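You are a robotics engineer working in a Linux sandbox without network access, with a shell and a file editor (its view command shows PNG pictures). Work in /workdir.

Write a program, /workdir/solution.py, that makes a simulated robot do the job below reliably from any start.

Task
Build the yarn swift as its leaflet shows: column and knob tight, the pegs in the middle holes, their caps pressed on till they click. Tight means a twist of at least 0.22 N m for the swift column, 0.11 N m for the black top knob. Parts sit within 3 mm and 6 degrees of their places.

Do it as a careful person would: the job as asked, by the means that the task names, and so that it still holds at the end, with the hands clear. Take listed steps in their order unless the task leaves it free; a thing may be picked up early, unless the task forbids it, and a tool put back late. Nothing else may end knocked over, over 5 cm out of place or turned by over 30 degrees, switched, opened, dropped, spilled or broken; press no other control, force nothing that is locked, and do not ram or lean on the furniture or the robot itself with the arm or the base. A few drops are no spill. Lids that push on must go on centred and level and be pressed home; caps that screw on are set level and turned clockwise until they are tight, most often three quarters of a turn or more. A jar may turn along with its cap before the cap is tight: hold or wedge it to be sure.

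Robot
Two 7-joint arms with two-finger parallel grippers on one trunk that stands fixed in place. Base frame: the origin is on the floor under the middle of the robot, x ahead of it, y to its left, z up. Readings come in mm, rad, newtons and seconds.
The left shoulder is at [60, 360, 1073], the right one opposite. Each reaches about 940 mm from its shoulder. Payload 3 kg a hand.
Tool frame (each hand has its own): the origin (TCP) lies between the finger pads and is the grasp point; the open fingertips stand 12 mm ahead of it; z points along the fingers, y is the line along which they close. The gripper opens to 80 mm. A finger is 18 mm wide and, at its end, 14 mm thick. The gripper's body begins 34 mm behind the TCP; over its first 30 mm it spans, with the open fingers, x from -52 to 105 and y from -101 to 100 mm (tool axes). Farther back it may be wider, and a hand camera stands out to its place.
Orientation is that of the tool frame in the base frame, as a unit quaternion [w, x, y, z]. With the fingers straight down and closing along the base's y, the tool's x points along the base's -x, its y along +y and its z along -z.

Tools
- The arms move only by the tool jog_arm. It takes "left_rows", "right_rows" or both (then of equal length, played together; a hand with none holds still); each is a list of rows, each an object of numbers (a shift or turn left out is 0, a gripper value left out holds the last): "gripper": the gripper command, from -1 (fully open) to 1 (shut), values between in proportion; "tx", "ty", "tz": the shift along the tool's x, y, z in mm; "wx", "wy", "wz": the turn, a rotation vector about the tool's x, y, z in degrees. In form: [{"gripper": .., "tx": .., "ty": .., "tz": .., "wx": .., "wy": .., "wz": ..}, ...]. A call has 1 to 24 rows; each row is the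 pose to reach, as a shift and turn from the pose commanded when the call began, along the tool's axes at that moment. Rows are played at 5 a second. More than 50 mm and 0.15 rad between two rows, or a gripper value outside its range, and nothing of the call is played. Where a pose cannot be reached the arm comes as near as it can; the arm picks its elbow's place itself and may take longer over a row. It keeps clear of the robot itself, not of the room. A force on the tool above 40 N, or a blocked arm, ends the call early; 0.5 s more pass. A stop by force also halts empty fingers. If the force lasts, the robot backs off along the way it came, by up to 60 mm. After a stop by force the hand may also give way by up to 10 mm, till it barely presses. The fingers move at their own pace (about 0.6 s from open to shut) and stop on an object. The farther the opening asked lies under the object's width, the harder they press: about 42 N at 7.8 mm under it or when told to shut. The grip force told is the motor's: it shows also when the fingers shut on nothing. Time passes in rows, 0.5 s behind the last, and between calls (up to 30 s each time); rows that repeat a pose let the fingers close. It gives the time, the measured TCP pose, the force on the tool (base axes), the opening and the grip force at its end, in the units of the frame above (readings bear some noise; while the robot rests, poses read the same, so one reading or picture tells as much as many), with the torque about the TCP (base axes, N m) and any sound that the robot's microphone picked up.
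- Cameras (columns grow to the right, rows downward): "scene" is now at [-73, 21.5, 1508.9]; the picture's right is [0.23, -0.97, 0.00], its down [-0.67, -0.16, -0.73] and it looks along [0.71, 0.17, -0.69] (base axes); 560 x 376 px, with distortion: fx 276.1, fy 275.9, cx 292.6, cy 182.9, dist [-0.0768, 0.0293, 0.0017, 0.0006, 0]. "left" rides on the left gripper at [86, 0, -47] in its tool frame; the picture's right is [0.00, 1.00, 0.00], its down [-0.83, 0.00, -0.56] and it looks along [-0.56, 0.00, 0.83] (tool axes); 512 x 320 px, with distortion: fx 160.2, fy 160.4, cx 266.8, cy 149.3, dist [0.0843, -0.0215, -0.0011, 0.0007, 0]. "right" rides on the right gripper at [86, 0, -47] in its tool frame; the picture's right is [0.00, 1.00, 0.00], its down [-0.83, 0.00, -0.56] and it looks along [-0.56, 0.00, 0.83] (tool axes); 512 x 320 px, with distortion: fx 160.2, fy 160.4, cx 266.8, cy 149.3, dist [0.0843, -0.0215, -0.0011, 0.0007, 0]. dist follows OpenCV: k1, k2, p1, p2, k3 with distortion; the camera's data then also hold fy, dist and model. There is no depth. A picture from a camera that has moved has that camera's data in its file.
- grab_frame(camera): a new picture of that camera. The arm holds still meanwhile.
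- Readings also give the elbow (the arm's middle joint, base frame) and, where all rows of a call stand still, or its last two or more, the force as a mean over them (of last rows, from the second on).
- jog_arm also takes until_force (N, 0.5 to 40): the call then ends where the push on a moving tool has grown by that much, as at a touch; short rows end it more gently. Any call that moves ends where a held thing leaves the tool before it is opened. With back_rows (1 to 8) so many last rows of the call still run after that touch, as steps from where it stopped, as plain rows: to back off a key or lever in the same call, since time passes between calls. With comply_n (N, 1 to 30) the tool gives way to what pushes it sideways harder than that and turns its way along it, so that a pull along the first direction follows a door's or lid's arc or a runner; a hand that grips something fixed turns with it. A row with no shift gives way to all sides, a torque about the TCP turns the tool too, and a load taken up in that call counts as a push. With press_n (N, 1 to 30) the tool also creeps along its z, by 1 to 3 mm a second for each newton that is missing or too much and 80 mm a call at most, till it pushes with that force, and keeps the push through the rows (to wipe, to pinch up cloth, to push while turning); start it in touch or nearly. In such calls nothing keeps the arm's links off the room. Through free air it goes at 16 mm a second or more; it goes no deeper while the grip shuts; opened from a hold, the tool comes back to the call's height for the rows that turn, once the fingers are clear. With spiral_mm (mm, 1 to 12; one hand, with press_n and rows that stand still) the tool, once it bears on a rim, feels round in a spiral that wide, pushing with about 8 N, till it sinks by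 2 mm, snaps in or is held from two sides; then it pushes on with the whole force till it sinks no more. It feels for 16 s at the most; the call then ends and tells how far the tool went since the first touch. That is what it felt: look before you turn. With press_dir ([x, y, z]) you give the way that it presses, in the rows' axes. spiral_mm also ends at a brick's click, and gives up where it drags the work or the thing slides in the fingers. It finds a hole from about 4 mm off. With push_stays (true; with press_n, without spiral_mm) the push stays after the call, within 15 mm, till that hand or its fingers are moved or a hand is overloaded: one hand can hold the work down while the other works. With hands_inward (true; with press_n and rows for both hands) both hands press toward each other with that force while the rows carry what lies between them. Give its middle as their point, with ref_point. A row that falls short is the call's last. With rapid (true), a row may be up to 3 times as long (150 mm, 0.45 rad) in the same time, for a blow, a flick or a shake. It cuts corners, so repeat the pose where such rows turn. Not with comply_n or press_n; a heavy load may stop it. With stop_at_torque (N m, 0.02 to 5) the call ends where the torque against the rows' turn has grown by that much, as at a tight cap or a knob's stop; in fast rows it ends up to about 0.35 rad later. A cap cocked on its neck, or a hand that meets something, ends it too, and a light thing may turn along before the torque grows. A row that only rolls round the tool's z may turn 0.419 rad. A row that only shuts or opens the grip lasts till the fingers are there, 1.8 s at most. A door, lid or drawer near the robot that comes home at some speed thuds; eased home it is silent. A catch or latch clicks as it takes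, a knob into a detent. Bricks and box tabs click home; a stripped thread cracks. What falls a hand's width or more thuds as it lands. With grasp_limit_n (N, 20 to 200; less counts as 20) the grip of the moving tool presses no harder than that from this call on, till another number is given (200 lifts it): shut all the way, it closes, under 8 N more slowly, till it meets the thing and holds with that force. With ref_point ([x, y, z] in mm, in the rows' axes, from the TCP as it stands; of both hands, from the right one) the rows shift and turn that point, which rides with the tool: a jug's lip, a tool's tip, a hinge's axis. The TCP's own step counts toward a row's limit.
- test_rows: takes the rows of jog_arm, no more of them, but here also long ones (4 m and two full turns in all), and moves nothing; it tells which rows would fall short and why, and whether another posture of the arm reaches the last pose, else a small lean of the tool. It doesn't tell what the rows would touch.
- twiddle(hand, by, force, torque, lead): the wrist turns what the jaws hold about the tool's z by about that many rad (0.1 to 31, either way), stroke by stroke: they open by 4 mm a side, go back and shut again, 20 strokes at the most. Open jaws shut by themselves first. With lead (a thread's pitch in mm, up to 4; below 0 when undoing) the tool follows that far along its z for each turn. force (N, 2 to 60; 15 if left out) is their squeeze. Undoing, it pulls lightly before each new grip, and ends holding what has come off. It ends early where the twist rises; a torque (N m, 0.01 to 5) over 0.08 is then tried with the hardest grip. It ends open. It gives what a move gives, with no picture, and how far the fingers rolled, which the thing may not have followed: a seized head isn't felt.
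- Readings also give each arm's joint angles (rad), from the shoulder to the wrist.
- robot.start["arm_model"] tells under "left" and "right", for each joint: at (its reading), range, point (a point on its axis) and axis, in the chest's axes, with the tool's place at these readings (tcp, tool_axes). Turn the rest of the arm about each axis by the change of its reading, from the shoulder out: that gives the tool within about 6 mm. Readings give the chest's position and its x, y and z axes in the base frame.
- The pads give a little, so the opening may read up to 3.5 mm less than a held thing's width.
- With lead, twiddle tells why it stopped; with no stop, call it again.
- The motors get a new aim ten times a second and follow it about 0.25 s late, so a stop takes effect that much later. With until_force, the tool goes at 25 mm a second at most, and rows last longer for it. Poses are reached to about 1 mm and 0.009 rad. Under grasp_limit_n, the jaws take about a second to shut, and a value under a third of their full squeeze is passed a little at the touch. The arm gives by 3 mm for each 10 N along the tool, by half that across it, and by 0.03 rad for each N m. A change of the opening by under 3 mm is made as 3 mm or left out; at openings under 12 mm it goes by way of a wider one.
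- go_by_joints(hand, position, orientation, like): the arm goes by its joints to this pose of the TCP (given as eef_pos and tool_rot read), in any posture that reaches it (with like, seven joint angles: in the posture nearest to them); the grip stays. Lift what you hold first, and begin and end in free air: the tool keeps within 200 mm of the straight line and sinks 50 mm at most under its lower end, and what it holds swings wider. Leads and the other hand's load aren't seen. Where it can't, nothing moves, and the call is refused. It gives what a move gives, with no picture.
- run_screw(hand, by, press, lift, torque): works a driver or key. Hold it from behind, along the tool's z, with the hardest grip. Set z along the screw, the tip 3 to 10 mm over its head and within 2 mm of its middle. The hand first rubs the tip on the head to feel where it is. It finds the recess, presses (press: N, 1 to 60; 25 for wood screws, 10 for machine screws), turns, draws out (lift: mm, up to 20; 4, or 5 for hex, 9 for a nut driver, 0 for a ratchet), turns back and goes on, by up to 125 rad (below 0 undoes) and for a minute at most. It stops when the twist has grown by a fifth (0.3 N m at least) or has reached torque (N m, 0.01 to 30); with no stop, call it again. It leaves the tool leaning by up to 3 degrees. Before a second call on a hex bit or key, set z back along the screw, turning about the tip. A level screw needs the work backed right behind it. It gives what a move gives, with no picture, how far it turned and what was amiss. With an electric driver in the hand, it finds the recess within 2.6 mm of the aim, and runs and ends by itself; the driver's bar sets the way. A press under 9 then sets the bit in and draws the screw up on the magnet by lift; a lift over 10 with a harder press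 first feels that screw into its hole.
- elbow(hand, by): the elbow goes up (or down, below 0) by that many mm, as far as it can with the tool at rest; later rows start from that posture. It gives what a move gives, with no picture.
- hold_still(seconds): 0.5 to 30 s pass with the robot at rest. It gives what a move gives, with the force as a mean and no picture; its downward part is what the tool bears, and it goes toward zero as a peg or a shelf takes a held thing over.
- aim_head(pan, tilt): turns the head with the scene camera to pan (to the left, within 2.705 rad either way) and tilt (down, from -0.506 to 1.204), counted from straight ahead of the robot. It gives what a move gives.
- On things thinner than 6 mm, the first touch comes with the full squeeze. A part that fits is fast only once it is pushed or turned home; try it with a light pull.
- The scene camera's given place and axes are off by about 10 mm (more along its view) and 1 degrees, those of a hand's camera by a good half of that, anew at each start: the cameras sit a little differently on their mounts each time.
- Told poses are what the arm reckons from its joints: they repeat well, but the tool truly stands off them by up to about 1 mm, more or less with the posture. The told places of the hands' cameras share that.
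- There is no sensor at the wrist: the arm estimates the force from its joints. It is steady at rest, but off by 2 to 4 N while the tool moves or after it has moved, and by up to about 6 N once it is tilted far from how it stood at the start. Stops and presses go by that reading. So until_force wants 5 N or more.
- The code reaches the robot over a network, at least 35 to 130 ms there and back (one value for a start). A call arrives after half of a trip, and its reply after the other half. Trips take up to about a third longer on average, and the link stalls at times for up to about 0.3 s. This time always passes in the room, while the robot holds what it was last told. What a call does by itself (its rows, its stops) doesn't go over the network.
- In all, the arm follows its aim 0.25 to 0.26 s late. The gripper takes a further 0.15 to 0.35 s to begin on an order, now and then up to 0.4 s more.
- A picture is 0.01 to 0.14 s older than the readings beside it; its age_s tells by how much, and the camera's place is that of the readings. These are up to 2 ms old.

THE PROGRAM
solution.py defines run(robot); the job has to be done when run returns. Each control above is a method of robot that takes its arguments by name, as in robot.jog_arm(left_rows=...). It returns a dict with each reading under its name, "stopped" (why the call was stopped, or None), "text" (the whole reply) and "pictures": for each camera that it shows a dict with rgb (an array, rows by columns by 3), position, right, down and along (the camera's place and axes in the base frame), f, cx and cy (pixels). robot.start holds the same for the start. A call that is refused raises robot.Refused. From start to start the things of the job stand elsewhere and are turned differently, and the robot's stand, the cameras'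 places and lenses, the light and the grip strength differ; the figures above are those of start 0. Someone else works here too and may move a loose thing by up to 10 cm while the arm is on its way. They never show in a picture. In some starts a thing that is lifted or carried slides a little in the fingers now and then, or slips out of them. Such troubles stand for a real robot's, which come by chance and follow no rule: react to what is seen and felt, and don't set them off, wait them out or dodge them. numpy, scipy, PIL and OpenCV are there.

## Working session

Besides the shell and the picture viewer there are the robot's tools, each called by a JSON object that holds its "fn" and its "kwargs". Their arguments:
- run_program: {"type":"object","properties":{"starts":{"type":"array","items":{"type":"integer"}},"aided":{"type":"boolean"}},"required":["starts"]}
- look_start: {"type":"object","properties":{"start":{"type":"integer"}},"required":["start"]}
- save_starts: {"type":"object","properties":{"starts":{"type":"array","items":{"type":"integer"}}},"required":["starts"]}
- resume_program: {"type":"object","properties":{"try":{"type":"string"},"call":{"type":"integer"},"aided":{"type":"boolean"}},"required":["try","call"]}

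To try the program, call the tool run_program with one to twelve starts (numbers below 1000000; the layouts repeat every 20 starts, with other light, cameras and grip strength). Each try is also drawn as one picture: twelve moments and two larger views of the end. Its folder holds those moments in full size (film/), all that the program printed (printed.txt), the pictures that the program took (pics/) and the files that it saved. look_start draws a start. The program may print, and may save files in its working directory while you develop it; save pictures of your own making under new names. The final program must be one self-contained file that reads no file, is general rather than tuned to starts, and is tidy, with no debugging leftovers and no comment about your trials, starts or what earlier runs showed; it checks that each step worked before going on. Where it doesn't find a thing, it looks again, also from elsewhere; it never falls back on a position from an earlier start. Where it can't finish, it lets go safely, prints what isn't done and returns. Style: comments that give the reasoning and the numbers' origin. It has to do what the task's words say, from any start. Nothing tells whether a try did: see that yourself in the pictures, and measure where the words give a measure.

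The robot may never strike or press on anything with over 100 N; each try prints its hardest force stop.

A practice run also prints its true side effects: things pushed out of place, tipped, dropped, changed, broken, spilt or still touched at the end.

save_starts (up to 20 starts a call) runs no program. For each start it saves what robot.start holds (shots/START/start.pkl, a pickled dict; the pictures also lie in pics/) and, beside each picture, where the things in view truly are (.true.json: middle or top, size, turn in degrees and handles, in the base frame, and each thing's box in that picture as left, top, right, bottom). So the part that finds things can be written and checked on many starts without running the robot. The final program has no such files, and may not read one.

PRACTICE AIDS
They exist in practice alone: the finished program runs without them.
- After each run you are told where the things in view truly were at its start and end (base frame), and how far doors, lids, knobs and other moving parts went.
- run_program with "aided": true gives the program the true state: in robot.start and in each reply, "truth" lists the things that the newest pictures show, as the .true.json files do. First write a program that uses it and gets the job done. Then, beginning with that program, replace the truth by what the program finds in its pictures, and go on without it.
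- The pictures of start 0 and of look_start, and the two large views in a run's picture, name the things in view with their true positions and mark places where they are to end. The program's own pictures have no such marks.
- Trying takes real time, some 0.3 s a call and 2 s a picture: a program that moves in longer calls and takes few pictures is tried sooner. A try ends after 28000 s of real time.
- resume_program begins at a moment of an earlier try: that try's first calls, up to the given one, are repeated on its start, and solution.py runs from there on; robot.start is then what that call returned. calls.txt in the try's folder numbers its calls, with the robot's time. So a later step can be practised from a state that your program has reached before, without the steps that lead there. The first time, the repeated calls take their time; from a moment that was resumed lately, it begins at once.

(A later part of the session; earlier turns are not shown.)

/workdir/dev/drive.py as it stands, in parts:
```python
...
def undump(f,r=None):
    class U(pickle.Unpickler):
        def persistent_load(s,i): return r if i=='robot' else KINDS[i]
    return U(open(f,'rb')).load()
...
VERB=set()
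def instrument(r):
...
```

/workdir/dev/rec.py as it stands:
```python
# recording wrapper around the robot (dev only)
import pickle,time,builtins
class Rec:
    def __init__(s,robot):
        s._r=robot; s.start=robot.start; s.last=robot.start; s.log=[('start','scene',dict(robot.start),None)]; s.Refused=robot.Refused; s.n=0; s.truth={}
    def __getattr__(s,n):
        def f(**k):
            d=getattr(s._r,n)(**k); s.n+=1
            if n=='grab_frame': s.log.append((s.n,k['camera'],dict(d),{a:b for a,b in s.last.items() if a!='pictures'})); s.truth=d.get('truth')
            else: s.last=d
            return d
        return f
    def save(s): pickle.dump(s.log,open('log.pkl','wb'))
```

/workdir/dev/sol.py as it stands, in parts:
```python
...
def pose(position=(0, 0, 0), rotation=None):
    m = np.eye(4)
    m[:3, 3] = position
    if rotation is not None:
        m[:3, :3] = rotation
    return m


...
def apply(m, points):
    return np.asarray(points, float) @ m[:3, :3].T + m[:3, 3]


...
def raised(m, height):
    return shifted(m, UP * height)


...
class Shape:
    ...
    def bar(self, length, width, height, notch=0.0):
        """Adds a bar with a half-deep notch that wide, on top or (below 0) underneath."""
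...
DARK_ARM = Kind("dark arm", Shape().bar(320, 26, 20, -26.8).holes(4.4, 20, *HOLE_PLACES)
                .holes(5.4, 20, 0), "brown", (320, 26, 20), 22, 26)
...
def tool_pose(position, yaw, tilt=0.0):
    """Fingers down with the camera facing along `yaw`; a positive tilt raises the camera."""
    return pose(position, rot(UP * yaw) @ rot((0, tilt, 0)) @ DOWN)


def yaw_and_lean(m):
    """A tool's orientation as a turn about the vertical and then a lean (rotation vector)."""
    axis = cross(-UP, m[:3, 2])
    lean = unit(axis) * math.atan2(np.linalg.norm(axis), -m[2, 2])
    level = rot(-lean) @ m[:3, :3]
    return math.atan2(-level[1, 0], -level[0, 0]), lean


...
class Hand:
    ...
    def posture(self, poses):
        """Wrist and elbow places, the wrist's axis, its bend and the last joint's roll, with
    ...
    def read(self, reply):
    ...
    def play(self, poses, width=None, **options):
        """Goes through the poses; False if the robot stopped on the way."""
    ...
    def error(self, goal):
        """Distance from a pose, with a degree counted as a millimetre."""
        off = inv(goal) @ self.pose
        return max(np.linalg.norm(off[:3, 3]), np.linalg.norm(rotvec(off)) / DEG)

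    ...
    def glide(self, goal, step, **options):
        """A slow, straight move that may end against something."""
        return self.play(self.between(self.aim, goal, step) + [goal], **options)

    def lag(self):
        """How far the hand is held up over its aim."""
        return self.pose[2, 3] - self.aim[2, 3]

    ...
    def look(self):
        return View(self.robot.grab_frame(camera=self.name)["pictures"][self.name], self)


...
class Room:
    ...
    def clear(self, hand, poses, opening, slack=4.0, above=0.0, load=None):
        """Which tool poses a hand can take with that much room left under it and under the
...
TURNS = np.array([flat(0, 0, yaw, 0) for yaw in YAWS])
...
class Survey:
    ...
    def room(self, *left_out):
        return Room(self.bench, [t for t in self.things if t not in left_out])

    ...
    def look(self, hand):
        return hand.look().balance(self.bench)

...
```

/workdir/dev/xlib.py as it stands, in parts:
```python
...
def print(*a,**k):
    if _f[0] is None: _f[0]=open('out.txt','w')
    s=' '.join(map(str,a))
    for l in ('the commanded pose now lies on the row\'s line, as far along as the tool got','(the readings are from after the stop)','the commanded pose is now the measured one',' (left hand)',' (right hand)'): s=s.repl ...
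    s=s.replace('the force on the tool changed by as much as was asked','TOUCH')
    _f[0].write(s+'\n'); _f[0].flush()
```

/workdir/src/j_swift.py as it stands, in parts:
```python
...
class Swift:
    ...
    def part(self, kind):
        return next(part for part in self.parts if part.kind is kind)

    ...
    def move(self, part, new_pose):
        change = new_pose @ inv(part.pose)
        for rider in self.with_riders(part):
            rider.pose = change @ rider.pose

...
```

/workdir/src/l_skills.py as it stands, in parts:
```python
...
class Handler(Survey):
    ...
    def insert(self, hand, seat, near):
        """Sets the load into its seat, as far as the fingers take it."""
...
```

```bash
cd /workdir; cat src/l_skills.py src/m_build.py; cat dev/drive.py
```

```text
# ---------------------------------------------------------------------------- handling parts

HIGH = 135.0       # an empty hand looks round from here, over any part that stands on the bench
HOVER = 14.0       # over a part's first contact; this clears the spindle's thread, 9 long
BLOCKED = 1.3      # the arm gives 0.3 mm per N, so this lag behind the aim means about 4 N
TOUCH = 12.0       # N, well over the 6 N by which the arm's force reading can be off
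# Heights over its seat where a part first meets the swift and where the fingers let it go.
ENTRIES = {CROSS_FOOT: (23, 11), COLUMN: (12, 5), RING: (31, 0.5), PALE_ARM: (25, 0.5),
           DARK_ARM: (20, 11), WASHER: (5, 0.5), KNOB: (9, 6), PEG: (12, -1), CAP: (8, 2)}


class Changed(Trouble):
    """Things don't lie as was planned for, but it is known how they do."""


def upright(thing, height):
    """The pose of a thing as if it stood straight, through its axis at that height."""
    return flat(*apply(thing.pose, (0, 0, height))[:2], yaw_of(thing.pose), thing.place[2])


def holding(hand, part_pose, near):
    """The tool's pose that puts its load at a pose, as near to another as symmetry allows."""
    tool = part_pose @ inv(hand.load.pose)
    turn = yaw_and_lean(near)[0] - yaw_and_lean(tool)[0]
    if hand.load.kind.is_bar:
        turn = round(turn / math.pi) * math.pi
    return part_pose @ flat(0, 0, turn, 0) @ inv(hand.load.pose)


class Handler(Survey):
    """Takes parts, moves them about the bench and sets them into their seats."""

    def __init__(self, robot):
        super().__init__(robot)
        self.swift = None

    def loose(self):
        return [t for t in self.things if t.kind is not RACK and t not in self.swift.parts]

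    def shows(self, views, thing):
        """Whether the pictures bear a thing out, or at least don't speak against it."""
        score, seen = support(views, thing, self.scene())
        return seen < 30 or score > 0.15

    def refit(self, views, thing):
        """Corrects a loose thing's pose, or raises Trouble if it isn't there."""
        groups, play = [[thing]], LYING_FLAT
        if thing.kind is PEG:
            pegs = [t for t in self.loose() if t.kind is PEG]
            groups = [[t for t in self.things if t.kind is RACK] + pegs] + [[peg] for peg in pegs]
            play = [LYING_FLAT] + [PLAY[PEG]] * len(pegs)
        best_fit(views, groups, self.scene(), play, (FROM_NEAR, FROM_AFAR, (16, 12, *FROM_AFAR)))
        if support(views, thing, self.scene())[0] < 0.15:
            raise Trouble(f"the {thing.kind.name} isn't where it was")

    def refit_swift(self, views, **options):
        self.swift.fit(views, self.scene(), **options)
        for part in self.swift.built():
            if not self.shows(views, part):
                raise Trouble(f"the {part.kind.name} doesn't show on the swift")

    def look_round(self, hand):
        """A picture, and a check that the loose parts in it still lie where they did."""
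        views = [self.look(hand)]
        for thing in self.loose():
            known = thing.pose
            adjust(views, [[thing]], self.scene(), LYING_FLAT / 2, reaches=(3, 2))
            there, thing.pose = self.shows(views, thing), known
            if not there:
                raise Trouble(f"the {thing.kind.name} isn't where it was")
        return views

    def grasp(self, move):
        """Takes hold of the part of a move, looking twice on the way down."""
        hand, thing, kind = move.hand, move.thing, move.thing.kind
        planned = move.start
        grip = inv(upright(thing, kind.grip_height)) @ planned
        self.go(hand, raised(planned, TABLE_Z + HIGH - planned[2, 3]), self.unseen_room(),
                move.opening)
        self.refit(self.look_round(hand), thing)
        for hover in (max(25, kind.size[2] - kind.grip_height + 22), 0):
            move.start = upright(thing, kind.grip_height) @ grip
            if apart(move.start, planned) > 3:
                raise Changed(f"the {kind.name} lies a little elsewhere")
            if hover:
                hand.move(raised(move.start, hover), step=25)
                self.refit([self.look(hand)], thing)
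        if not hand.glide(move.start, 5, until_force=TOUCH):
            raise Trouble(f"the fingers met something at the {kind.name}")
        hand.grip()
        if not hand.holds(kind):
            raise Trouble(f"the fingers closed to {hand.opening:.0f} mm on the {kind.name}")

    def take(self, move):
        hand, thing = move.hand, move.thing
        self.grasp(move)
        standing = upright(thing, thing.kind.grip_height)
        in_hand = inv(move.start) @ standing
        in_hand[:3, 3] = apply(inv(hand.pose), standing[:3, 3]) * (1, 0, 1)
        hand.load = Thing(thing.kind, in_hand)
        self.things.remove(thing)
        # Slowly at first: a peg has to come straight out of the rack.
        hand.move(raised(hand.aim, 20), step=7)

    def look_at_load(self, hand):
        """A picture, from which the load's pose in the fingers is corrected."""
        kind = hand.load.kind
        if not hand.holds(kind):
            raise Trouble(f"the {kind.name} slipped out of the fingers")
        view = self.look(hand)
        # It can only slide and swing between the pads, in the tool's x and z.
        pivot = Thing(kind, view.tool, False)
        best_fit([view], [[pivot, *view.load]], self.scene(),
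                 np.array([3, 0.3, 0.15, 0.2 * DEG, 0.5 * DEG, 0.5 * DEG * kind.is_bar]),
                 (FROM_NEAR, FROM_AFAR))
        hand.load.pose = inv(view.tool) @ view.load[0].pose
        return view

    def let_go(self, hand, thing, opening):
        hand.grip(opening)
        hand.load, thing.present = None, True
        self.things.append(thing)

    def withdraw(self, hand, thing):
        """Lifts the open hand off a thing and looks back at it."""
        hand.move(raised(hand.aim, max(35, thing.kind.size[2] - thing.kind.grip_height + 22)),
                  step=15)
        return [self.look(hand)]

    def set_down(self, move):
        hand, target = move.hand, move.target
        end = raised(holding(hand, target.pose, move.end), 0)
        self.go(hand, raised(end, 20), self.room())
        self.look_at_load(hand)
        end = holding(hand, target.pose, move.end)
        hand.glide(raised(end, -0.5), 4, until_force=TOUCH)
        if hand.pose[2, 3] > end[2, 3] + 4:
            raise Trouble(f"the {target.kind.name} met something on its way down")
        self.let_go(hand, target, move.opening)
        return self.withdraw(hand, target)

    def carry(self, move):
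        self.take(move)
        self.refit(self.set_down(move), move.target)

    def drag(self, move):
        hand, thing = move.hand, move.thing
        self.grasp(move)
        way = move.way()
        tools = raised(way @ inv(way[0]) @ move.start, 0.7)
        arrived = hand.play([*tools, tools[-1]])
        now = raised(hand.pose @ inv(move.start) @ way[0], -0.7)
        thing.pose = flat(*now[:2, 3], yaw_of(now))
        hand.grip(move.opening)
        if not arrived:
            raise Trouble(f"the {thing.kind.name} met something as it was dragged")
        hand.move(raised(hand.aim, 70), step=20)
        self.refit([self.look(hand)], thing)

    def line_up(self, hand, seat, near):
        """Brings the load over its seat.  Returns the tool's pose at their first contact.  The
        load hides much of the seat, so that is seen from the side first; the last picture shows
        both, so that the camera's and the arm's own errors cancel."""
        def contact():
            entry = apply(seat.pose, (0, 0, ENTRIES[seat.kind][0]))
            return holding(hand, flat(*entry[:2], yaw_of(seat.pose), entry[2]), near)

        room, load = self.room(), apply(hand.load.pose, ground(seat.kind, 0))
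        sides = raised(contact(), HOVER + 20) @ np.array([pose((0, y, 0)) for y in (50, -50, 0)])
        clear = room.clear(hand, sides, hand.opening, 3.0, 5.0, load) | [False, False, True]
        self.go(hand, sides[clear][0], room)
        views = [self.look_at_load(hand)]
        self.refit_swift(views)
        hand.move(raised(contact(), HOVER + 20), raised(contact(), HOVER), step=15)
        views.append(self.look_at_load(hand))
        self.refit_swift(views)
        return contact()

    def feel_in(self, hand, contact, depths, searches):
        """Lowers the load past its first contact.  Where it bears on a rim, it is led round
        under that light push till it drops in.  Returns whether it got down."""
        hand.move(raised(contact, 2), step=5)
        for depth in depths:
            goal = raised(contact, -depth)
            hand.glide(goal, 1.5)
            for search in searches:
                if hand.lag() > BLOCKED:
                    hand.play([shifted(goal, shift) for shift in search] + [goal] * 2)
            if hand.lag() > BLOCKED:
                return False
        return True

    def insert(self, hand, seat, near):
        """Sets the load into its seat, as far as the fingers take it."""
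        first, last = ENTRIES[seat.kind]
        depth = first - last
        circles = [[radius * heading(k * math.pi / 4) for k in range(10)] for radius in (1, 1.7, 2.5)]
        for attempt in range(4):
            contact = self.line_up(hand, seat, near)
            if seat.kind is PEG:
                # The arm rocks 8 mm under a peg that misses, and circles would only spin it.
                out = unit((seat.place - self.swift.foot.place) * (1, 1, 0))
                depths, searches = [11], [[k * out for k in (1, -1, 2, -2)]]
            else:
                depths, searches = [d for d in (2.5, 5, 7.5) if d < depth + 1], circles
            if self.feel_in(hand, contact, depths, searches):
                hand.glide(raised(contact, -depth), 4, until_force=TOUCH)
                if hand.pose[2, 3] < contact[2, 3] - depth + 2.5:
                    return
            hand.move(raised(contact, HOVER), step=5)
        raise Trouble(f"the {seat.kind.name} didn't go onto its seat")


# ---------------------------------------------------------------------------- building

STROKE = 270 * DEG
# Pitch, turns from where the part rests on its thread, and the twist to be felt at the end.
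# That lies 0.08 N m over the task's limit, three times the scatter of an averaged reading.
THREADS = {COLUMN: (1.25, 4.0, 0.30), KNOB: (1.0, 6.0, 0.19)}


class Builder(Handler):
    """The leaflet's steps."""

    def sweep(self, hand, part, height, opening):
        """The longest clockwise turn that the hand can make over a part: its first pose and its
        angle."""
        poses = flat(*part.place[:2], 0, part.place[2]) @ TURNS @ tool_pose((0, 0, height), 0)
        poses = poses[np.argsort(-hand.side * hand.posture(poses).roll)]
        good = self.room(part).clear(hand, poses, opening)
        runs = [list(run) for ok, run in itertools.groupby(range(len(poses)), good.take) if ok]
        run = max(runs, key=len, default=[])
        if len(run) < 3:
            raise Trouble(f"there is no room to turn the {part.kind.name}")
        return poses[run[0]], min((len(run) - 1) * YAWS[1], STROKE)

    def run_down(self, hand, part):
        """Screws a part, which the hand still holds, to a quarter turn short of its seat."""
        kind, home = part.kind, self.swift.offset[part].copy()
        pitch, turns, _ = THREADS[kind]
        opening, left = kind.grip_width + 10, (turns - 0.25) * 2 * math.pi
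        rise = turns * pitch
        while left > 0.1:
            self.swift.offset[part] = home + rise * UP
            self.swift.settle()
            start, angle = self.sweep(hand, part, kind.grip_height, opening)
            if not hand.holds(kind):
                hand.roll_to(start)
                self.refit_swift([self.look(hand)])
                hand.move(shifted(start, (part.place - start[:3, 3]) * (1, 1, 0)))
                hand.grip(limit=20)
            angle = min(angle, left)
            advance = pitch * angle / (2 * math.pi)
            # A push of about 8 N keeps the feet from turning along.
            hand.glide(raised(hand.aim, -2.5), 2.5)
            hand.roll(angle, advance)
            hand.grip(opening)
            left, rise = left - angle, rise - advance
        self.swift.offset[part] = home
        self.swift.settle()

    def tighten(self, hand, part):
        """Turns on in small steps till the twist is there.  The limited grip is the clutch that
        saves the thread.  The column's thin spindle would slip too soon, so that is taken by its
        rim, with the palm on the spindle pressing the feet down against turning along."""
        kind = part.kind
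        height, width, press = (46, 34, 8.5) if kind is COLUMN else (kind.grip_height, 32, 0)
        for _ in range(3):
            start, angle = self.sweep(hand, part, height, width + 10)
            hand.move(raised(hand.aim, max(start[2, 3] + 4 - hand.aim[2, 3], 0)), width=width + 10)
            hand.roll_to(raised(start, 4))
            self.refit_swift([self.look(hand)])
            start = shifted(start, (part.place - start[:3, 3]) * (1, 1, 0))
            hand.move(raised(start, 4), step=5)
            hand.glide(raised(start, -press), 2)
            hand.grip(limit=25 if kind is COLUMN else 20)
            for _ in range(int(angle / (6 * DEG))):
                hand.roll(6 * DEG)
                if hand.twist > 0.12 and hand.mean_twist() > THREADS[kind][2]:
                    hand.grip(width + 10)
                    return
            hand.grip(width + 10)
        raise Trouble(f"the {kind.name} doesn't get tight")

    def press_home(self, hand, bar):
        """A lapping bar was let go half way down, and may have caught: the fingertips, on either
        side of the stud or spindle, push it flush."""
        flush = tool_pose(apply(bar.pose, (0, 0, bar.kind.size[2] + 12)), yaw_and_lean(hand.aim)[0])
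        hand.move(raised(flush, 16), step=8)
        hand.grip(17)
        hand.glide(raised(flush, -3.5), 3)
        if hand.pose[2, 3] > flush[2, 3] + 1.5:
            raise Trouble(f"the {bar.kind.name} doesn't go flush")

    def click_on(self, hand):
        """Pushes the held cap down till it is heard to snap, which takes about 14 N."""
        for _ in range(14):
            hand.glide(raised(hand.aim, -2), 1)
            if "heard:" in hand.text or hand.lag() > 7:
                break
        heard = "heard:" in hand.text
        hand.glide(raised(hand.aim, max(hand.lag() - 0.5, 0)), 2)
        if not heard:
            raise Trouble("a cap didn't click")

    def swing_back(self, hand):
        """Turns the arms back over the feet by the peg or cap that the hand holds."""
        askew = self.swift.askew()
        if abs(askew) > 2 * DEG:
            axis = pose(self.swift.part(COLUMN).place)
            count = math.ceil(abs(askew) / (2 * DEG))
            swings = [axis @ flat(0, 0, -askew * k / count, 0) @ inv(axis) for k in range(count + 1)]
            hand.play([pose((swing @ hand.aim)[:3, 3], hand.aim[:3, :3]) for swing in swings])
            arm = self.swift.part(PALE_ARM)
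            self.swift.move(arm, swings[-1] @ arm.pose)

    def mount(self, move):
        hand, seat, kind = move.hand, move.target, move.thing.kind
        if kind is STUDDED_FOOT:
            self.take(move)
            self.refit_swift(self.set_down(move))
            return
        near = move.end
        if kind in THREADS:
            near = self.sweep(hand, seat, kind.grip_height, kind.grip_width + 10)[0]
        self.take(move)
        self.insert(hand, seat, near)
        if kind is CAP:
            self.click_on(hand)
        if kind in (PEG, CAP):
            self.swing_back(hand)
        if kind in THREADS:
            hand.load, seat.present = None, True
            self.things.append(seat)
            self.run_down(hand, seat)
            self.tighten(hand, seat)
        else:
            self.let_go(hand, seat, move.opening)
        if kind in (CROSS_FOOT, DARK_ARM):
            self.press_home(hand, seat)
        self.refit_swift(self.withdraw(hand, seat))

    def plan(self):
        loose = self.loose()
        fixed = [thing for thing in self.things if thing not in loose]
        return Plan(self.bench, self.hands, fixed, loose, self.swift.empty_seats())

    def prepare(self):
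        views, missing = self.survey()
        rack = [thing for thing in self.things if thing.kind is RACK]
        loose = [thing for thing in self.things if thing.kind is not RACK]
        self.swift = Swift(choose_site(self.bench, self.hands, rack, loose))

    def step(self):
        move = self.plan().next_move()
        try:
            {"mount": self.mount, "carry": self.carry, "drag": self.drag}[move.how](move)
        except Changed:
            pass
# dev driver: runs the real Builder with logging, state dumps and truth comparisons
import sys,os,time,pickle,traceback,io
sys.path.insert(0,'/workdir/dev')
from vt import *
import sol
from rec import Rec
from xlib import print
KINDS={k.name:k for k in [*KN.values(),RACK,LEAFLET,BENCH,UNSEEN]}
class P(pickle.Pickler):
    def persistent_id(s,o):
        if isinstance(o,Kind): return o.name
        if isinstance(o,Rec): return 'robot'
def dump(o,f): 
    with open(f,'wb') as h: P(h).dump(o)
def undump(f,r=None):
    class U(pickle.Unpickler):
        def persistent_load(s,i): return r if i=='robot' else KINDS[i]
    return U(open(f,'rb')).load()
def f1(v): return '['+' '.join('%.1f'%x for x in v)+']'
def truth_of(r,kind,place):
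    T=[t for t in r.truth or [] if KN.get(t['name'].split()[0]) is kind]
    if not T: return None
    t=min(T,key=lambda t:math.dist(t['centre'][:2],place[:2]))
    return t
def cmp(r,th):
    t=truth_of(r,th.kind,th.place)
    if t is None: return th.kind.name[:5]+' -'
    c=apply(th.pose,(0,0,th.kind.size[2]/2))
    s='%s d%s'%(th.kind.name[:5],f1([c[0]-t['centre'][0],c[1]-t['centre'][1],th.place[2]-t['foot_top_z'][0]]))
    if th.kind.is_bar: s+=' y%.1f'%(wrap(yaw_of(th.pose)-t['yaw']*DEG,math.pi)/DEG)
    if t['tilt'] or tilt_of(th.pose)>DEG: s+=' t%.0f/%s'%(tilt_of(th.pose)/DEG,t['tilt'])
    return s
def show(B,m):
    f=lambda p:'%d,%d'%tuple((inv(B.frame)@p)[:2,3])
    return '%s %s %s t%d %s>%s'%(m.hand.name[0],m.how,m.thing.kind.name,round(180-tilt_of(m.start)/DEG),f(m.thing.pose),f(m.target.pose))
def wrapm(cls,name,before=None,after=None):
    f=getattr(cls,name)
    def g(s,*a,**k):
        if before: before(s,*a,**k)
        out=f(s,*a,**k)
        if after: after(s,out,*a,**k)
        return out
    setattr(cls,name,g)
VERB=set()
def instrument(r):
    for n in ('mount','carry','drag'): wrapm(Builder,n,before=lambda s,m:print('#%d t=%.0f'%(r.n,r.last['time_s']),show(s.bench,m)))
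    sup=lambda s,v,t:'%.2f/%d'%support(v,t,s.scene())
    wrapm(Builder,'refit',after=lambda s,o,v,t,*a:'fit' in VERB and print('   refit',cmp(r,t),sup(s,v,t)))
    wrapm(Builder,'refit_swift',after=lambda s,o,v,**k:'fit' in VERB and print('   swift',' '.join(cmp(r,t)+' '+sup(s,v,t) for t in s.swift.built()[-3:])))
    def lal(s,v,h):
        t=v.load[0]; 'fit' in VERB and print('   load',cmp(r,t),'in hand',f1(h.load.pose[:3,3]),sup(s,[v],t))
    wrapm(Builder,'look_at_load',after=lal)
    def lu(s,c,h,seat,near):
        b=s.swift.bearer[seat]; v=Thing(h.load.kind,h.pose@h.load.pose)
        a,t=truth_of(r,v.kind,v.place),truth_of(r,(b if b.kind in(PEG,PALE_ARM,DARK_ARM,STUDDED_FOOT) and seat.kind is not DARK_ARM else s.swift.part(COLUMN)).kind,b.place)
        if a and t:
            goal=np.array(t['centre'][:2])
            if seat.kind is PEG:
                d=heading(t['yaw']*DEG)[:2]; goal=goal+115*d*np.sign(d@(seat.place[:2]-goal))
            e=np.r_[np.array(a['centre'][:2])+(c[:2,3]-h.pose[:2,3])-goal,0]
            print('   aim error (tool xy)',f1((e@c[:3,:3])[:2]),'tilts',a['tilt'],t['tilt'],'elbow',f1(h.elbow-h.posture(h.pose).elbow))
    wrapm(Builder,'line_up',after=lu)
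    wrapm(Hand,'glide',after=lambda s,o,g,st,**k:'feel' in VERB and (s.load or s.opening<18 or s.lag()>1) and print('     glide z %.1f lag %.1f F%s op %.1f'%(s.pose[2,3]-745,s.lag(),f1(s.force),s.opening),(s.stopped or '')[:30],[l for l in s.text.split('\n') if 'heard' in l] or ''))
    wrapm(Builder,'feel_in',before=lambda s,*a:setattr(s,'_n',r.n),after=lambda s,o,h,c,d,se:print('   feel_in',o,'searches',r.n-s._n-1-len(d)))
    wrapm(Hand,'mean_twist',after=lambda s,o,*a:print('     mean twist %.2f'%o))
    wrapm(Hand,'roll',after=lambda s,o,a,adv=0:'feel' in VERB and a>0 and print('     roll %.0f tw %.2f lag %.1f op %.1f'%(a/DEG,s.twist,s.lag(),s.opening)))
def drive(robot,state=None,verb=(),most=32,pics=True):
    r=Rec(robot); VERB.update(verb); instrument(r)
    try:
        if state:
            B,r.n=undump(state,r)
        else:
            B=Builder(r); t0=time.process_time(); B.prepare(); s=inv(B.bench.frame)@B.swift.foot.pose
            print('prepared cpu %.0f'%(time.process_time()-t0),len(B.things),'things; site',f1([*s[:2,3],yaw_of(s)/DEG]))
        for _ in range(most):
            if not B.swift.empty_seats(): break
            dump((B,r.n),'state_%d.pkl'%r.n); B.step()
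        B.park(B.room()); print('END #%d t=%.0f'%(r.n,r.last['time_s']))
    except Exception: 
        print('#%d'%r.n,traceback.format_exc()[-900:]); dump((B,r.n),'state_fail.pkl')
    if pics: r.save()
```

```bash
cd /workdir; sed -n 280,296p src/i_plan.py; cat dev/rec.py dev/xlib.py dev/t_run.py dev/o.sh; cat solution.py; ls runs/030_start154 | head -40; tail -30 runs/030_start154/calls.txt | cut -c1-200
```

```text
        plan.loose = [thing for thing in self.loose if thing not in things]
        return plan

    def ways_for(self, thing):
        """The moves that make a thing ready: none if it is, None if there are none."""
        return [] if thing not in self.waiting() else self.remedy(thing) or None

    def make_room(self, thing):
        """A move of one of the parts that keep a thing waiting.  They are found by taking all
        others off in thought and putting back each one that still leaves a way."""
        blockers = sorted((t for t in self.loose if t is not thing and t.kind is not PEG),
                          key=lambda other: -apart(other.pose, thing.pose))
        moves = self.without(blockers).ways_for(thing)
        if moves is None:
            return None
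        for other in list(blockers):
            plan = self.without([t for t in blockers if t is not other])
# recording wrapper around the robot (dev only)
import pickle,time,builtins
class Rec:
    def __init__(s,robot):
        s._r=robot; s.start=robot.start; s.last=robot.start; s.log=[('start','scene',dict(robot.start),None)]; s.Refused=robot.Refused; s.n=0; s.truth={}
    def __getattr__(s,n):
        def f(**k):
            d=getattr(s._r,n)(**k); s.n+=1
            if n=='grab_frame': s.log.append((s.n,k['camera'],dict(d),{a:b for a,b in s.last.items() if a!='pictures'})); s.truth=d.get('truth')
            else: s.last=d
            return d
        return f
    def save(s): pickle.dump(s.log,open('log.pkl','wb'))
import numpy as np, pickle, os
from scipy.spatial.transform import Rotation as Rot
def q2R(q): return Rot.from_quat([q[1],q[2],q[3],q[0]]).as_matrix()
def R2q(R):
    q=Rot.from_matrix(R).as_quat(); return [float(q[3]),float(q[0]),float(q[1]),float(q[2])]
def Rz(a): return Rot.from_euler('z',a,degrees=True).as_matrix()
DOWN=np.diag([-1.,1,-1])
def ori(yaw=0,tilt=0,az=0):
    ax=np.array([np.sin(np.radians(az)),-np.cos(np.radians(az)),0])
    return Rot.from_rotvec(ax*np.radians(tilt)).as_matrix()@Rz(yaw)@DOWN
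class X:
    def __init__(s,robot):
        s.r=robot; s.last=robot.start; s.log=[]
    def up(s,d):
        if 'left_eef_pos' in d: s.last=d
        return d
    def pose(s,h): return np.array(s.last[h+'_eef_pos'],float),q2R(s.last[h+'_tool_rot'])
    def move(s,h,p,R=None,g=None,step=45,**kw):
        for _ in range(4):
            p0,R0=s.pose(h)
            if R is None: R=R0
            t=R0.T@(np.array(p,float)-p0); w=Rot.from_matrix(R0.T@R).as_rotvec()
            n=int(max(np.ceil(np.linalg.norm(t)/step),np.ceil(np.linalg.norm(w)/0.14),1))
            rows=[]
            for i in range(1,min(n,24)+1):
                f=i/n; r=dict(zip(('tx','ty','tz','wx','wy','wz'),map(float,[*(t*f),*np.degrees(w*f)])))
                if g is not None: r['gripper']=g
                rows.append(r)
            d=s.up(s.r.jog_arm(**{h+'_rows':rows},**kw))
            if n<=24 or d['stopped']: break
        return d
    def grip(s,h,g,**kw):
        return s.up(s.r.jog_arm(**{h+'_rows':[{'gripper':g}]},**kw))
    def pic(s,c,tag=''):
        d=s.r.grab_frame(camera=c)
        s.log.append((tag,c,{k:v for k,v in d.items()},{k:v for k,v in s.last.items() if k not in('pictures',)}))
        return d
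    def save(s,n='log.pkl'): pickle.dump(s.log,open(n,'wb'))
SH={'left':np.array([60,360,1073.]),'right':np.array([60,-360,1073.])}
def split(R):
    z=R[:,2]; ax=np.cross([0,0,-1.],z); n=np.linalg.norm(ax); tau=ax/n*np.arctan2(n,-z[2]) if n>1e-9 else np.zeros(3)
    M=Rot.from_rotvec(-tau).as_matrix()@R
    return np.degrees(np.arctan2(-M[1,0],-M[0,0])),tau
def wind(h,p,yaw):
    az=np.degrees(np.arctan2(p[1]-SH[h][1],p[0]-60)); mid=az+(-45 if h=='left' else 45)
    return mid+(yaw-mid+180)%360-180
def go(s,h,p,R=None,g=None,step=45,hold=0,**kw):
    p0,R0=s.pose(h); R=R0 if R is None else R; p=np.array(p,float)
    y0,t0=split(R0); y1,t1=split(R); y0=wind(h,p0,y0); y1=wind(h,p,y1)
    n=int(max(np.ceil(np.linalg.norm(p-p0)/step),np.ceil((abs(np.radians(y1-y0))+np.linalg.norm(t1-t0))/0.14),1))
    W=[(p0+(p-p0)*f,Rot.from_rotvec(t0+(t1-t0)*f).as_matrix()@Rz(y0+(y1-y0)*f)@DOWN) for f in np.arange(1,n+1)/n]; W+=[W[-1]]*hold
    for k in range(0,len(W),20):
        rows=[]
        for q,Q in W[k:k+20]:
            r=dict(zip(('tx','ty','tz','wx','wy','wz'),map(float,[*(R0.T@(q-p0)),*np.degrees(Rot.from_matrix(R0.T@Q).as_rotvec())])))
            if g is not None: r['gripper']=g
            rows.append(r)
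        d=s.up(s.r.jog_arm(**{h+'_rows':rows},**kw)); p0,R0=s.pose(h)
        if d['stopped']: break
    return d
X.go=go
def say(s,h,tag,d=None):
    d=d or s.last; p,R=s.pose(h); y,t=split(R)
    known=('time_s','chest','head','left_','right_')
    extra=[l for l in d['text'].split('\n') if not l.startswith(known) and 'joints allow' not in l]
    print(f"[{s.r._n if hasattr(s.r,'_n') else ''}] {tag} t={d.get('time_s')} p={p} yaw={y:.2f} tau={np.degrees(t[:2]).round(2)} F={d.get(h+'_ft_force')} T={d.get(h+'_wrist_torque')} op={d.get(h+'_opening')} gf={d.get(h+'_grip_force')}",*extra)
X.say=say
def gw(w): return float(1-w/40)
def tru(s,h,*names):
    d=s.pic(h,names[0] if names else '')
    for t in d.get('truth',[]):
        if any(n in t['name'] for n in names): print('    T',t['name'],t['centre'],t['yaw'],t['tilt'],t['foot_top_z'],{k:v for k,v in t.items() if k not in('name','centre','yaw','tilt','foot_top_z','size','box')} or '')
    return d.get('truth')
X.tru=tru
import builtins,re
_f=[None]
def print(*a,**k):
    if _f[0] is None: _f[0]=open('out.txt','w')
    s=' '.join(map(str,a))
    for l in ('the commanded pose now lies on the row\'s line, as far along as the tool got','(the readings are from after the stop)','the commanded pose is now the measured one',' (left hand)',' (right hand)'): s=s.replace(l,'')
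    s=s.replace('the force on the tool changed by as much as was asked','TOUCH')
    _f[0].write(s+'\n'); _f[0].flush()
from drive import *
import glob,builtins
print=builtins.print
def rundir(s): return sorted(glob.glob(f'/workdir/runs/*{s}*'))[-1]
def state(s,n='fail'): return undump(rundir(s)+f'/state_{n}.pkl')[0]
def views(s,B,ns):
    out=[]
    for tag,c,d,last in pickle.load(open(rundir(s)+'/log.pkl','rb')):
        if tag in ns:
            h=H(c).read(last); h.mount=B.hands[HANDS.index(c)].mount; v=View(d['pictures'][c],h).balance(B.bench); v.truth=d.get('truth'); v.n=tag; out.append(v)
    return out
def piclist(s): return [(t,c) for t,c,_,_ in pickle.load(open(rundir(s)+'/log.pkl','rb'))]
d=$(ls -d /workdir/runs/*${1}/ | tail -1); echo $d; cut -c1-260 $d/out.txt; tail -8 $d/printed.txt; tail -1 $d/calls.txt
import sys
sys.path.insert(0,'/workdir/dev')
from drive import drive
def run(robot): drive(robot,'/workdir/runs/029_start154/state_129.pkl',verb=('fit','feel'))
calls.txt
film
film.png
log.pkl
out.txt
pics
printed.txt
solution.py
state_129.pkl
state_526.pkl
state_547.pkl
state_568.pkl
state_fail.pkl
561 719.8 s jog_arm
562 721.4 s jog_arm
563 722.8 s jog_arm
564 724.2 s jog_arm
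565 726.1 s jog_arm
566 727.3 s jog_arm
567 728.7 s jog_arm
568 728.8 s grab_frame
569 730.1 s jog_arm
570 734.5 s jog_arm
571 734.6 s grab_frame
572 736.3 s jog_arm
573 736.4 s grab_frame
574 738.6 s jog_arm
575 739.8 s jog_arm
576 741.2 s jog_arm
577 743.7 s jog_arm
578 747.5 s jog_arm
579 747.5 s grab_frame
580 750.2 s jog_arm
581 750.3 s grab_frame
582 752.2 s jog_arm
583 754.0 s jog_arm
584 755.4 s jog_arm
585 756.8 s jog_arm
586 757.8 s jog_arm
587 758.7 s jog_arm
588 759.9 s jog_arm
589 760.9 s jog_arm
590 763.2 s jog_arm
```

```bash
cd /workdir; tail -75 runs/030_start154/out.txt | cut -c1-220
```

```text
     roll 6 tw 0.13 lag 8.2 op 31.9
     mean twist 0.00
     roll 6 tw 0.21 lag 8.2 op 31.9
     mean twist 0.09
     roll 6 tw 0.08 lag 8.2 op 31.9
     roll 6 tw -0.04 lag 8.2 op 31.9
     roll 6 tw 0.07 lag 8.2 op 31.9
     roll 6 tw 0.12 lag 8.2 op 31.9
     roll 6 tw 0.32 lag 8.2 op 31.9
     mean twist 0.19
     roll 6 tw 0.22 lag 8.2 op 31.9
     mean twist 0.07
     roll 6 tw 0.39 lag 8.1 op 31.9
     mean twist 0.26
     roll 6 tw 0.45 lag 8.2 op 31.9
     mean twist 0.32
   swift studd d[0.2 -0.2 0.3] y0.1 0.63/77 cross d[1.0 -0.4 0.4] y0.3 0.61/61 colum d[0.2 0.0 0.3] 0.39/135
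#526 t=671 l mount white ring t0 268,439>185,298
   refit white d[0.4 0.0 0.0] 0.67/38
   refit white d[0.2 0.2 0.0] 0.58/62
   load white d[0.5 -0.7 0.3] in hand [0.3 -0.0 12.6] 0.44/52
   swift studd d[-0.3 -0.9 0.1] y0.2 0.66/69 cross d[0.4 -1.3 0.1] y0.5 0.55/53 colum d[-0.4 -0.7 -0.1] 0.41/110
   load white d[0.0 -0.3 0.2] in hand [0.3 -0.0 12.5] 0.54/52
   swift studd d[-0.2 -0.6 0.3] y0.1 0.69/147 cross d[0.6 -0.9 0.4] y0.3 0.55/107 colum d[-0.4 -0.4 0.2] 0.41/187
   aim error (tool xy) [0.1 -0.3] tilts 0 0 elbow [43.1 122.7 -44.3]
     glide z 103.4 lag 0.2 F[1.2 -1.1 1.7] op 30.0  
     glide z 101.0 lag 0.3 F[1.6 -0.4 1.9] op 30.0  
     glide z 98.2 lag -0.0 F[2.1 -0.2 1.3] op 30.0  
   feel_in True searches 0
     glide z 74.8 lag -0.4 F[2.7 -0.5 0.8] op 30.0  
   swift cross d[0.8 -0.8 0.2] y0.4 0.58/60 colum d[-0.1 -0.4 -0.0] 0.23/114 white d[0.9 -0.2 -0.1] 0.57/21
#547 t=700 l mount pale arm t0 191,518>184,297
   refit pale  d[0.2 -0.3 0.0] y-0.3 0.71/122
   refit pale  d[0.6 -0.0 0.0] y-0.3 0.53/190
   load pale  d[0.7 0.2 1.0] y-0.2 in hand [0.8 0.2 12.2] 0.55/139
   swift cross d[0.0 -0.6 -0.0] y0.5 0.55/37 colum d[-0.6 -0.5 -0.2] 0.33/77 white d[0.1 -0.2 -0.1] 0.29/16
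   load pale  d[-0.3 -0.0 1.6] y-0.2 in hand [0.8 0.1 12.1] 0.59/139
   swift cross d[0.1 -0.6 0.0] y0.4 0.59/93 colum d[-0.6 -0.5 -0.1] 0.33/77 white d[0.2 -0.2 -0.1] 0.29/16
   aim error (tool xy) [-0.5 -0.0] tilts 0 0 elbow [50.0 145.0 -64.3]
     glide z 102.5 lag -0.0 F[0.7 0.8 0.4] op 25.8  
     glide z 100.1 lag 0.1 F[0.8 0.3 0.3] op 25.8  
     glide z 97.6 lag 0.1 F[0.3 0.1 0.0] op 25.8  
   feel_in True searches 0
     glide z 80.4 lag -0.1 F[1.0 0.1 0.4] op 25.8  
   swift colum d[-0.6 -0.4 0.1] 0.33/68 white d[0.4 -0.4 0.1] 0.00/4 pale  d[0.2 -0.2 0.5] y0.3 0.66/170
#568 t=729 l mount dark arm t0 270,589>184,298
   refit dark  d[0.5 -0.5 0.0] y-0.1 0.70/116
   refit dark  d[0.5 -0.5 0.0] y-0.2 0.51/178
   load dark  d[0.8 -0.0 0.9] y-0.4 in hand [-0.1 0.1 21.5] 0.62/160
   swift colum d[-0.4 -0.2 0.0] 0.30/67 white d[0.6 -0.2 0.0] 0.00/0 pale  d[0.3 -0.1 0.1] y0.4 0.59/155
   load dark  d[0.2 0.1 1.1] y-0.4 in hand [-0.0 0.1 21.4] 0.70/158
   swift colum d[-0.2 -0.5 0.0] 0.29/65 white d[0.8 -0.5 0.0] 0.00/0 pale  d[0.3 -0.1 0.2] y0.4 t1/0 0.62/326
   aim error (tool xy) [0.8 -0.7] tilts 0 0 elbow [38.4 106.8 -32.5]
     glide z 107.1 lag 0.1 F[0.7 0.1 -1.1] op 25.8  
     glide z 104.3 lag -0.2 F[1.0 0.4 -1.3] op 25.8  
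     glide z 102.0 lag -0.0 F[1.7 1.0 -1.2] op 25.8  
   feel_in True searches 0
     glide z 100.4 lag -0.1 F[1.3 1.0 -1.2] op 25.8  
     glide z 109.5 lag 12.8 F[-3.8 2.9 24.6] op 16.7  
#590 Traceback (most recent call last):
  File "/workdir/dev/drive.py", line 77, in drive
    dump((B,r.n),'state_%d.pkl'%r.n); B.step()
                                      ~~~~~~^^
  File "/workdir/dev/sol.py", line 2045, in step
    {"mount": self.mount, "carry": self.carry, "drag": self.drag}[move.how](move)
    ~~~~~~~~~~~~~~~~~~~~~~~~~~~~~~~~~~~~~~~~~~~~~~~~~~~~~~~~~~~~~~~~~~~~~~~^^^^^^
  File "/workdir/dev/drive.py", line 40, in g
    out=f(s,*a,**k)
  File "/workdir/dev/sol.py", line 2028, in mount
    self.press_home(hand, seat)
    ~~~~~~~~~~~~~~~^^^^^^^^^^^^
  File "/workdir/dev/sol.py", line 1981, in press_home
    raise Trouble(f"the {bar.kind.name} doesn't go flush")
sol.Trouble: the dark arm doesn't go flush
```

```bash
cd /workdir; ls runs/030_start154/film runs/030_start154/pics | tail -30; cat runs/030_start154/printed.txt | tail -20
```

```text
570_left.json
570_left.png
573_left.json
573_left.png
575_left.json
575_left.png
582_left.json
582_left.png
584_left.json
584_left.png
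592_left.json
592_left.png
595_left.json
595_left.png
597_left.json
597_left.png
603_left.json
603_left.png
605_left.json
605_left.png
614_left.json
614_left.png
617_left.json
617_left.png
619_left.json
619_left.png
625_left.json
625_left.png
627_left.json
627_left.png
```

View /workdir/runs/030_start154/film.png

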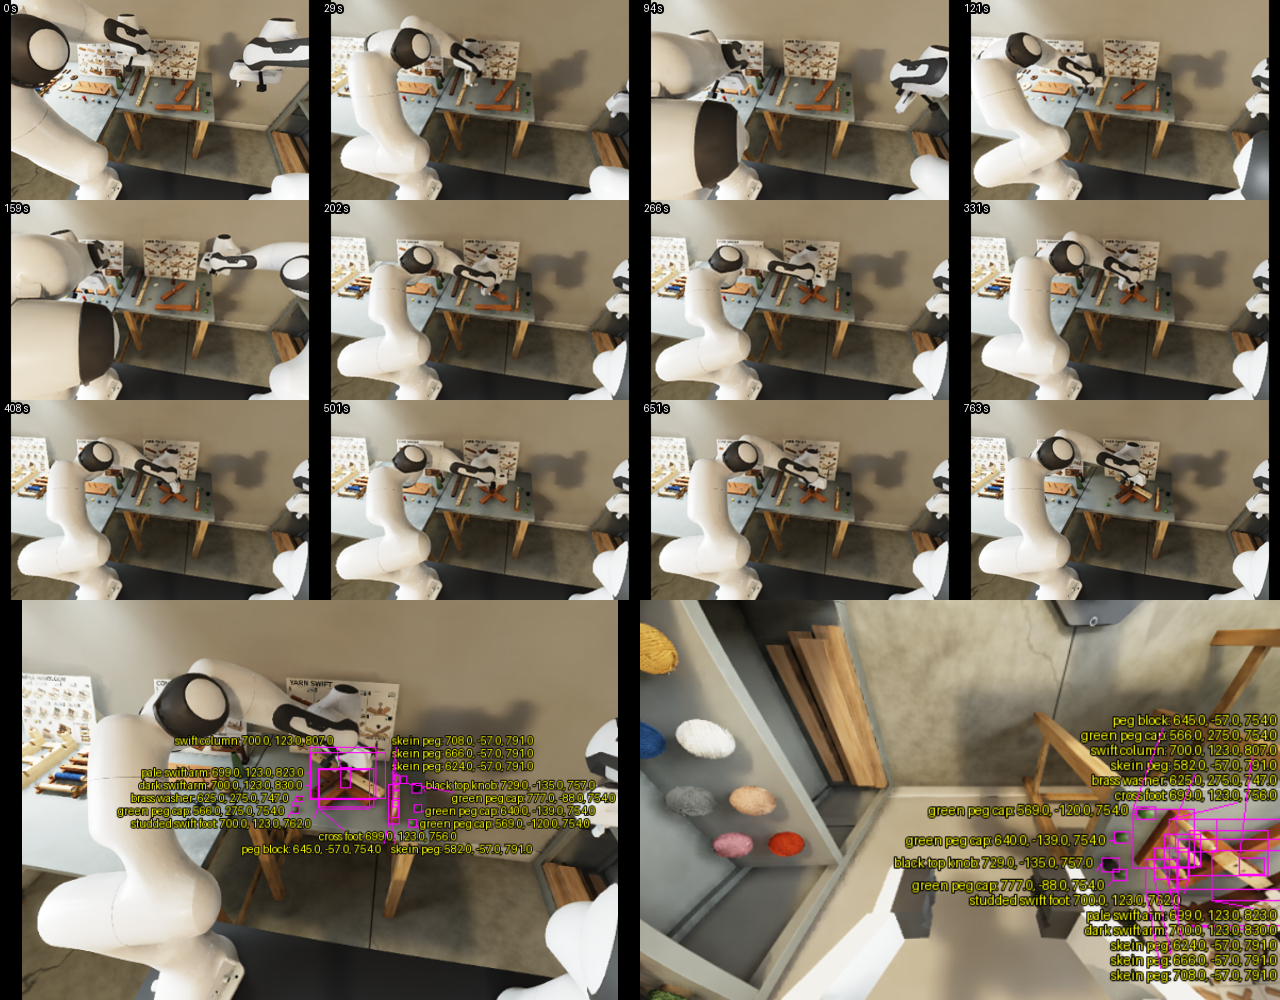

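```bash
cd /workdir; cat >> dev/drive.py <<'EOF'
def resume(robot,state,verb=()):
    r=Rec(robot); VERB.update(verb); instrument(r); B,r.n=undump(state,r)
    for h in B.hands:
        aim=h.aim; h.read(robot.start)
        if h.error(aim)>15: h.aim=h.pose.copy()
    return r,B
def tru(r,h,*names):
    h.look()
    for t in r.truth:
        if any(n in t['name'] for n in names): print('    T',t['name'],t['centre'],t['yaw'],t['tilt'],t['foot_top_z'])
EOF
cat > solution.py <<'EOF'
import sys
sys.path.insert(0,'/workdir/dev')
from drive import *
def run(robot):
    r,B=resume(robot,'/workdir/runs/030_start154/state_fail.pkl',verb=('feel',))
    h=B.hands[0]; bar=B.swift.part(DARK_ARM)
    tru(r,h,'swift arm')
    h.move(raised(h.aim,40),step=10)
    tru(r,h,'swift arm')
    flush = tool_pose(apply(bar.pose, (0, 0, 32)), yaw_and_lean(h.aim)[0])
    opts=raised(flush,25)@TURNS[[6,18]]
    print(B.room(bar).clear(h,opts,80),h.posture(opts).roll)
    m=opts[np.argmin(np.abs(h.posture(opts).roll))]
    h.move(m,width=80)
    tru(r,h,'swift arm')
    for z in (-12,-16,-19,-22,-25,-28):
        h.glide(raised(m,z),2); print(z,h.pose[2,3]-745,h.lag(),h.force); tru(r,h,'dark')
        if h.lag()>3: break
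    a=h.aim.copy()
    for k in range(2):
        h.play([a@pose((0,y,0)) for y in (1,2,0,-2,0,0)]); print('wig',h.pose[2,3]-745,h.lag(),h.force); tru(r,h,'swift arm','foot')
    h.glide(raised(m,-28),2); print(h.pose[2,3]-745,h.lag(),h.force); tru(r,h,'swift arm','foot')
    h.move(m); tru(r,h,'swift arm','foot')
EOF
```

```text
(no output)
```

{"fn": "resume_program", "kwargs": {"try": "030_start154", "call": 590, "aided": true}}

```text
start 154: the program ran to its end; ended at 783 s after 25 calls; force stops 0; side effects: none; picture: runs/031_start154/film.png
truly, at the start (base frame, mm): studded swift foot middle [740.0, 38.0, 762.0], turned 159.0 degrees; cross foot middle [563.0, 99.0, 756.0], turned 96.0 degrees; white bearing ring middle [784.0, 264.0, 748.0], turned 57.0 degrees; brass washer middle [590.0, 260.0, 747.0], turned 78.0 degrees; pale swift arm middle [707.0, 343.0, 755.0], turned 1.0 degrees; dark swift arm middle [799.0, 437.0, 755.0], turned -175.0 degrees; skein peg middle [582.0, -57.0, 791.0], turned -90.0 degrees; skein peg middle [624.0, -57.0, 791.0], turned -90.0 degrees; skein peg middle [666.0, -57.0, 791.0], turned -90.0 degrees; skein peg middle [708.0, -57.0, 791.0], turned -90.0 degrees; swift column middle [818.0, 134.0, 785.0], turned -105.0 degrees; black top knob middle [729.0, -135.0, 757.0], turned 91.0 degrees; green peg cap middle [569.0, -120.0, 754.0], turned 160.0 degrees; green peg cap middle [640.0, -139.0, 754.0], turned 4.0 degrees; green peg cap middle [843.0, -108.0, 754.0], turned 130.0 degrees; green peg cap middle [777.0, -88.0, 754.0], turned 61.0 degrees
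truly, at the end (base frame, mm): studded swift foot middle [700.0, 123.0, 762.0], turned 56.0 degrees; cross foot middle [700.0, 123.0, 756.0], turned 147.0 degrees; white bearing ring middle [700.0, 123.0, 810.0], turned -11.0 degrees; brass washer middle [625.0, 275.0, 747.0], turned 78.0 degrees; pale swift arm middle [730.0, 236.0, 774.0], turned -63.0 degrees; dark swift arm middle [785.0, 415.0, 755.0], turned -175.0 degrees; skein peg middle [582.0, -57.0, 791.0], turned -90.0 degrees; skein peg middle [624.0, -57.0, 791.0], turned -90.0 degrees; skein peg middle [666.0, -57.0, 791.0], turned -90.0 degrees; skein peg middle [708.0, -57.0, 791.0], turned -90.0 degrees; swift column middle [700.0, 123.0, 807.0], turned -54.0 degrees; black top knob middle [729.0, -135.0, 757.0], turned 91.0 degrees; green peg cap middle [569.0, -120.0, 754.0], turned 160.0 degrees; green peg cap middle [640.0, -139.0, 754.0], turned 4.0 degrees; green peg cap middle [566.0, 275.0, 754.0], turned 167.0 degrees; green peg cap middle [777.0, -88.0, 754.0], turned 61.0 degrees
```

```bash
cd /workdir; dev/o.sh
```

```text
bash: dev/o.sh: Permission denied
```

```bash
cd /workdir; chmod +x dev/*.sh; dev/o.sh
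```

```text
/workdir/runs/031_start154/
    T pale swift arm [730.0, 236.0, 774.0] -63.0 8 [745.0, 804.0]
    T dark swift arm [785.0, 415.0, 755.0] -175.0 0 [745.0, 765.0]
    T pale swift arm [730.0, 236.0, 774.0] -63.0 8 [745.0, 804.0]
    T dark swift arm [785.0, 415.0, 755.0] -175.0 0 [745.0, 765.0]
[ True False] [-0.11  3.03]
    T pale swift arm [730.0, 236.0, 774.0] -63.0 8 [745.0, 804.0]
    T dark swift arm [785.0, 415.0, 755.0] -175.0 0 [745.0, 765.0]
-12 113.0 -0.16119743927640684 [ 1.4 -0.4  1.1]
    T dark swift arm [785.0, 415.0, 755.0] -175.0 0 [745.0, 765.0]
-16 109.10000000000002 -0.0611974392763841 [ 1.2 -0.5  0.6]
    T dark swift arm [785.0, 415.0, 755.0] -175.0 0 [745.0, 765.0]
-19 106.39999999999998 0.23880256072357042 [ 1.3 -0.6  0.5]
    T dark swift arm [785.0, 415.0, 755.0] -175.0 0 [745.0, 765.0]
-22 103.39999999999998 0.23880256072357042 [ 1.6 -0.8  0.4]
    T dark swift arm [785.0, 415.0, 755.0] -175.0 0 [745.0, 765.0]
-25 100.60000000000002 0.4388025607236159 [ 1.4 -1.5  0.9]
    T dark swift arm [785.0, 415.0, 755.0] -175.0 0 [745.0, 765.0]
-28 97.39999999999998 0.23880256072357042 [ 0.9 -1.7  0.6]
    T dark swift arm [785.0, 415.0, 755.0] -175.0 0 [745.0, 765.0]
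wig 97.20000000000005 0.038802560723638635 [ 1.2 -0.8 -0.7]
    T studded swift foot [700.0, 123.0, 762.0] 56.0 0 [745.0, 779.0]
    T cross foot [700.0, 123.0, 756.0] 147.0 0 [745.0, 767.0]
    T pale swift arm [730.0, 236.0, 774.0] -63.0 8 [745.0, 804.0]
    T dark swift arm [785.0, 415.0, 755.0] -175.0 0 [745.0, 765.0]
wig 97.0 -0.16119743927640684 [ 0.9  0.  -0.1]
    T studded swift foot [700.0, 123.0, 762.0] 56.0 0 [745.0, 779.0]
    T cross foot [700.0, 123.0, 756.0] 147.0 0 [745.0, 767.0]
    T pale swift arm [730.0, 236.0, 774.0] -63.0 8 [745.0, 804.0]
    T dark swift arm [785.0, 415.0, 755.0] -175.0 0 [745.0, 765.0]
97.0 -0.16119743927640684 [ 0.8  0.1 -0.1]
    T studded swift foot [700.0, 123.0, 762.0] 56.0 0 [745.0, 779.0]
    T cross foot [700.0, 123.0, 756.0] 147.0 0 [745.0, 767.0]
    T pale swift arm [730.0, 236.0, 774.0] -63.0 8 [745.0, 804.0]
    T dark swift arm [785.0, 415.0, 755.0] -175.0 0 [745.0, 765.0]
    T studded swift foot [700.0, 123.0, 762.0] 56.0 0 [745.0, 779.0]
    T cross foot [700.0, 123.0, 756.0] 147.0 0 [745.0, 767.0]
    T pale swift arm [730.0, 236.0, 774.0] -63.0 8 [745.0, 804.0]
    T dark swift arm [785.0, 415.0, 755.0] -175.0 0 [745.0, 765.0]
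615 782.7 s grab_frame
```

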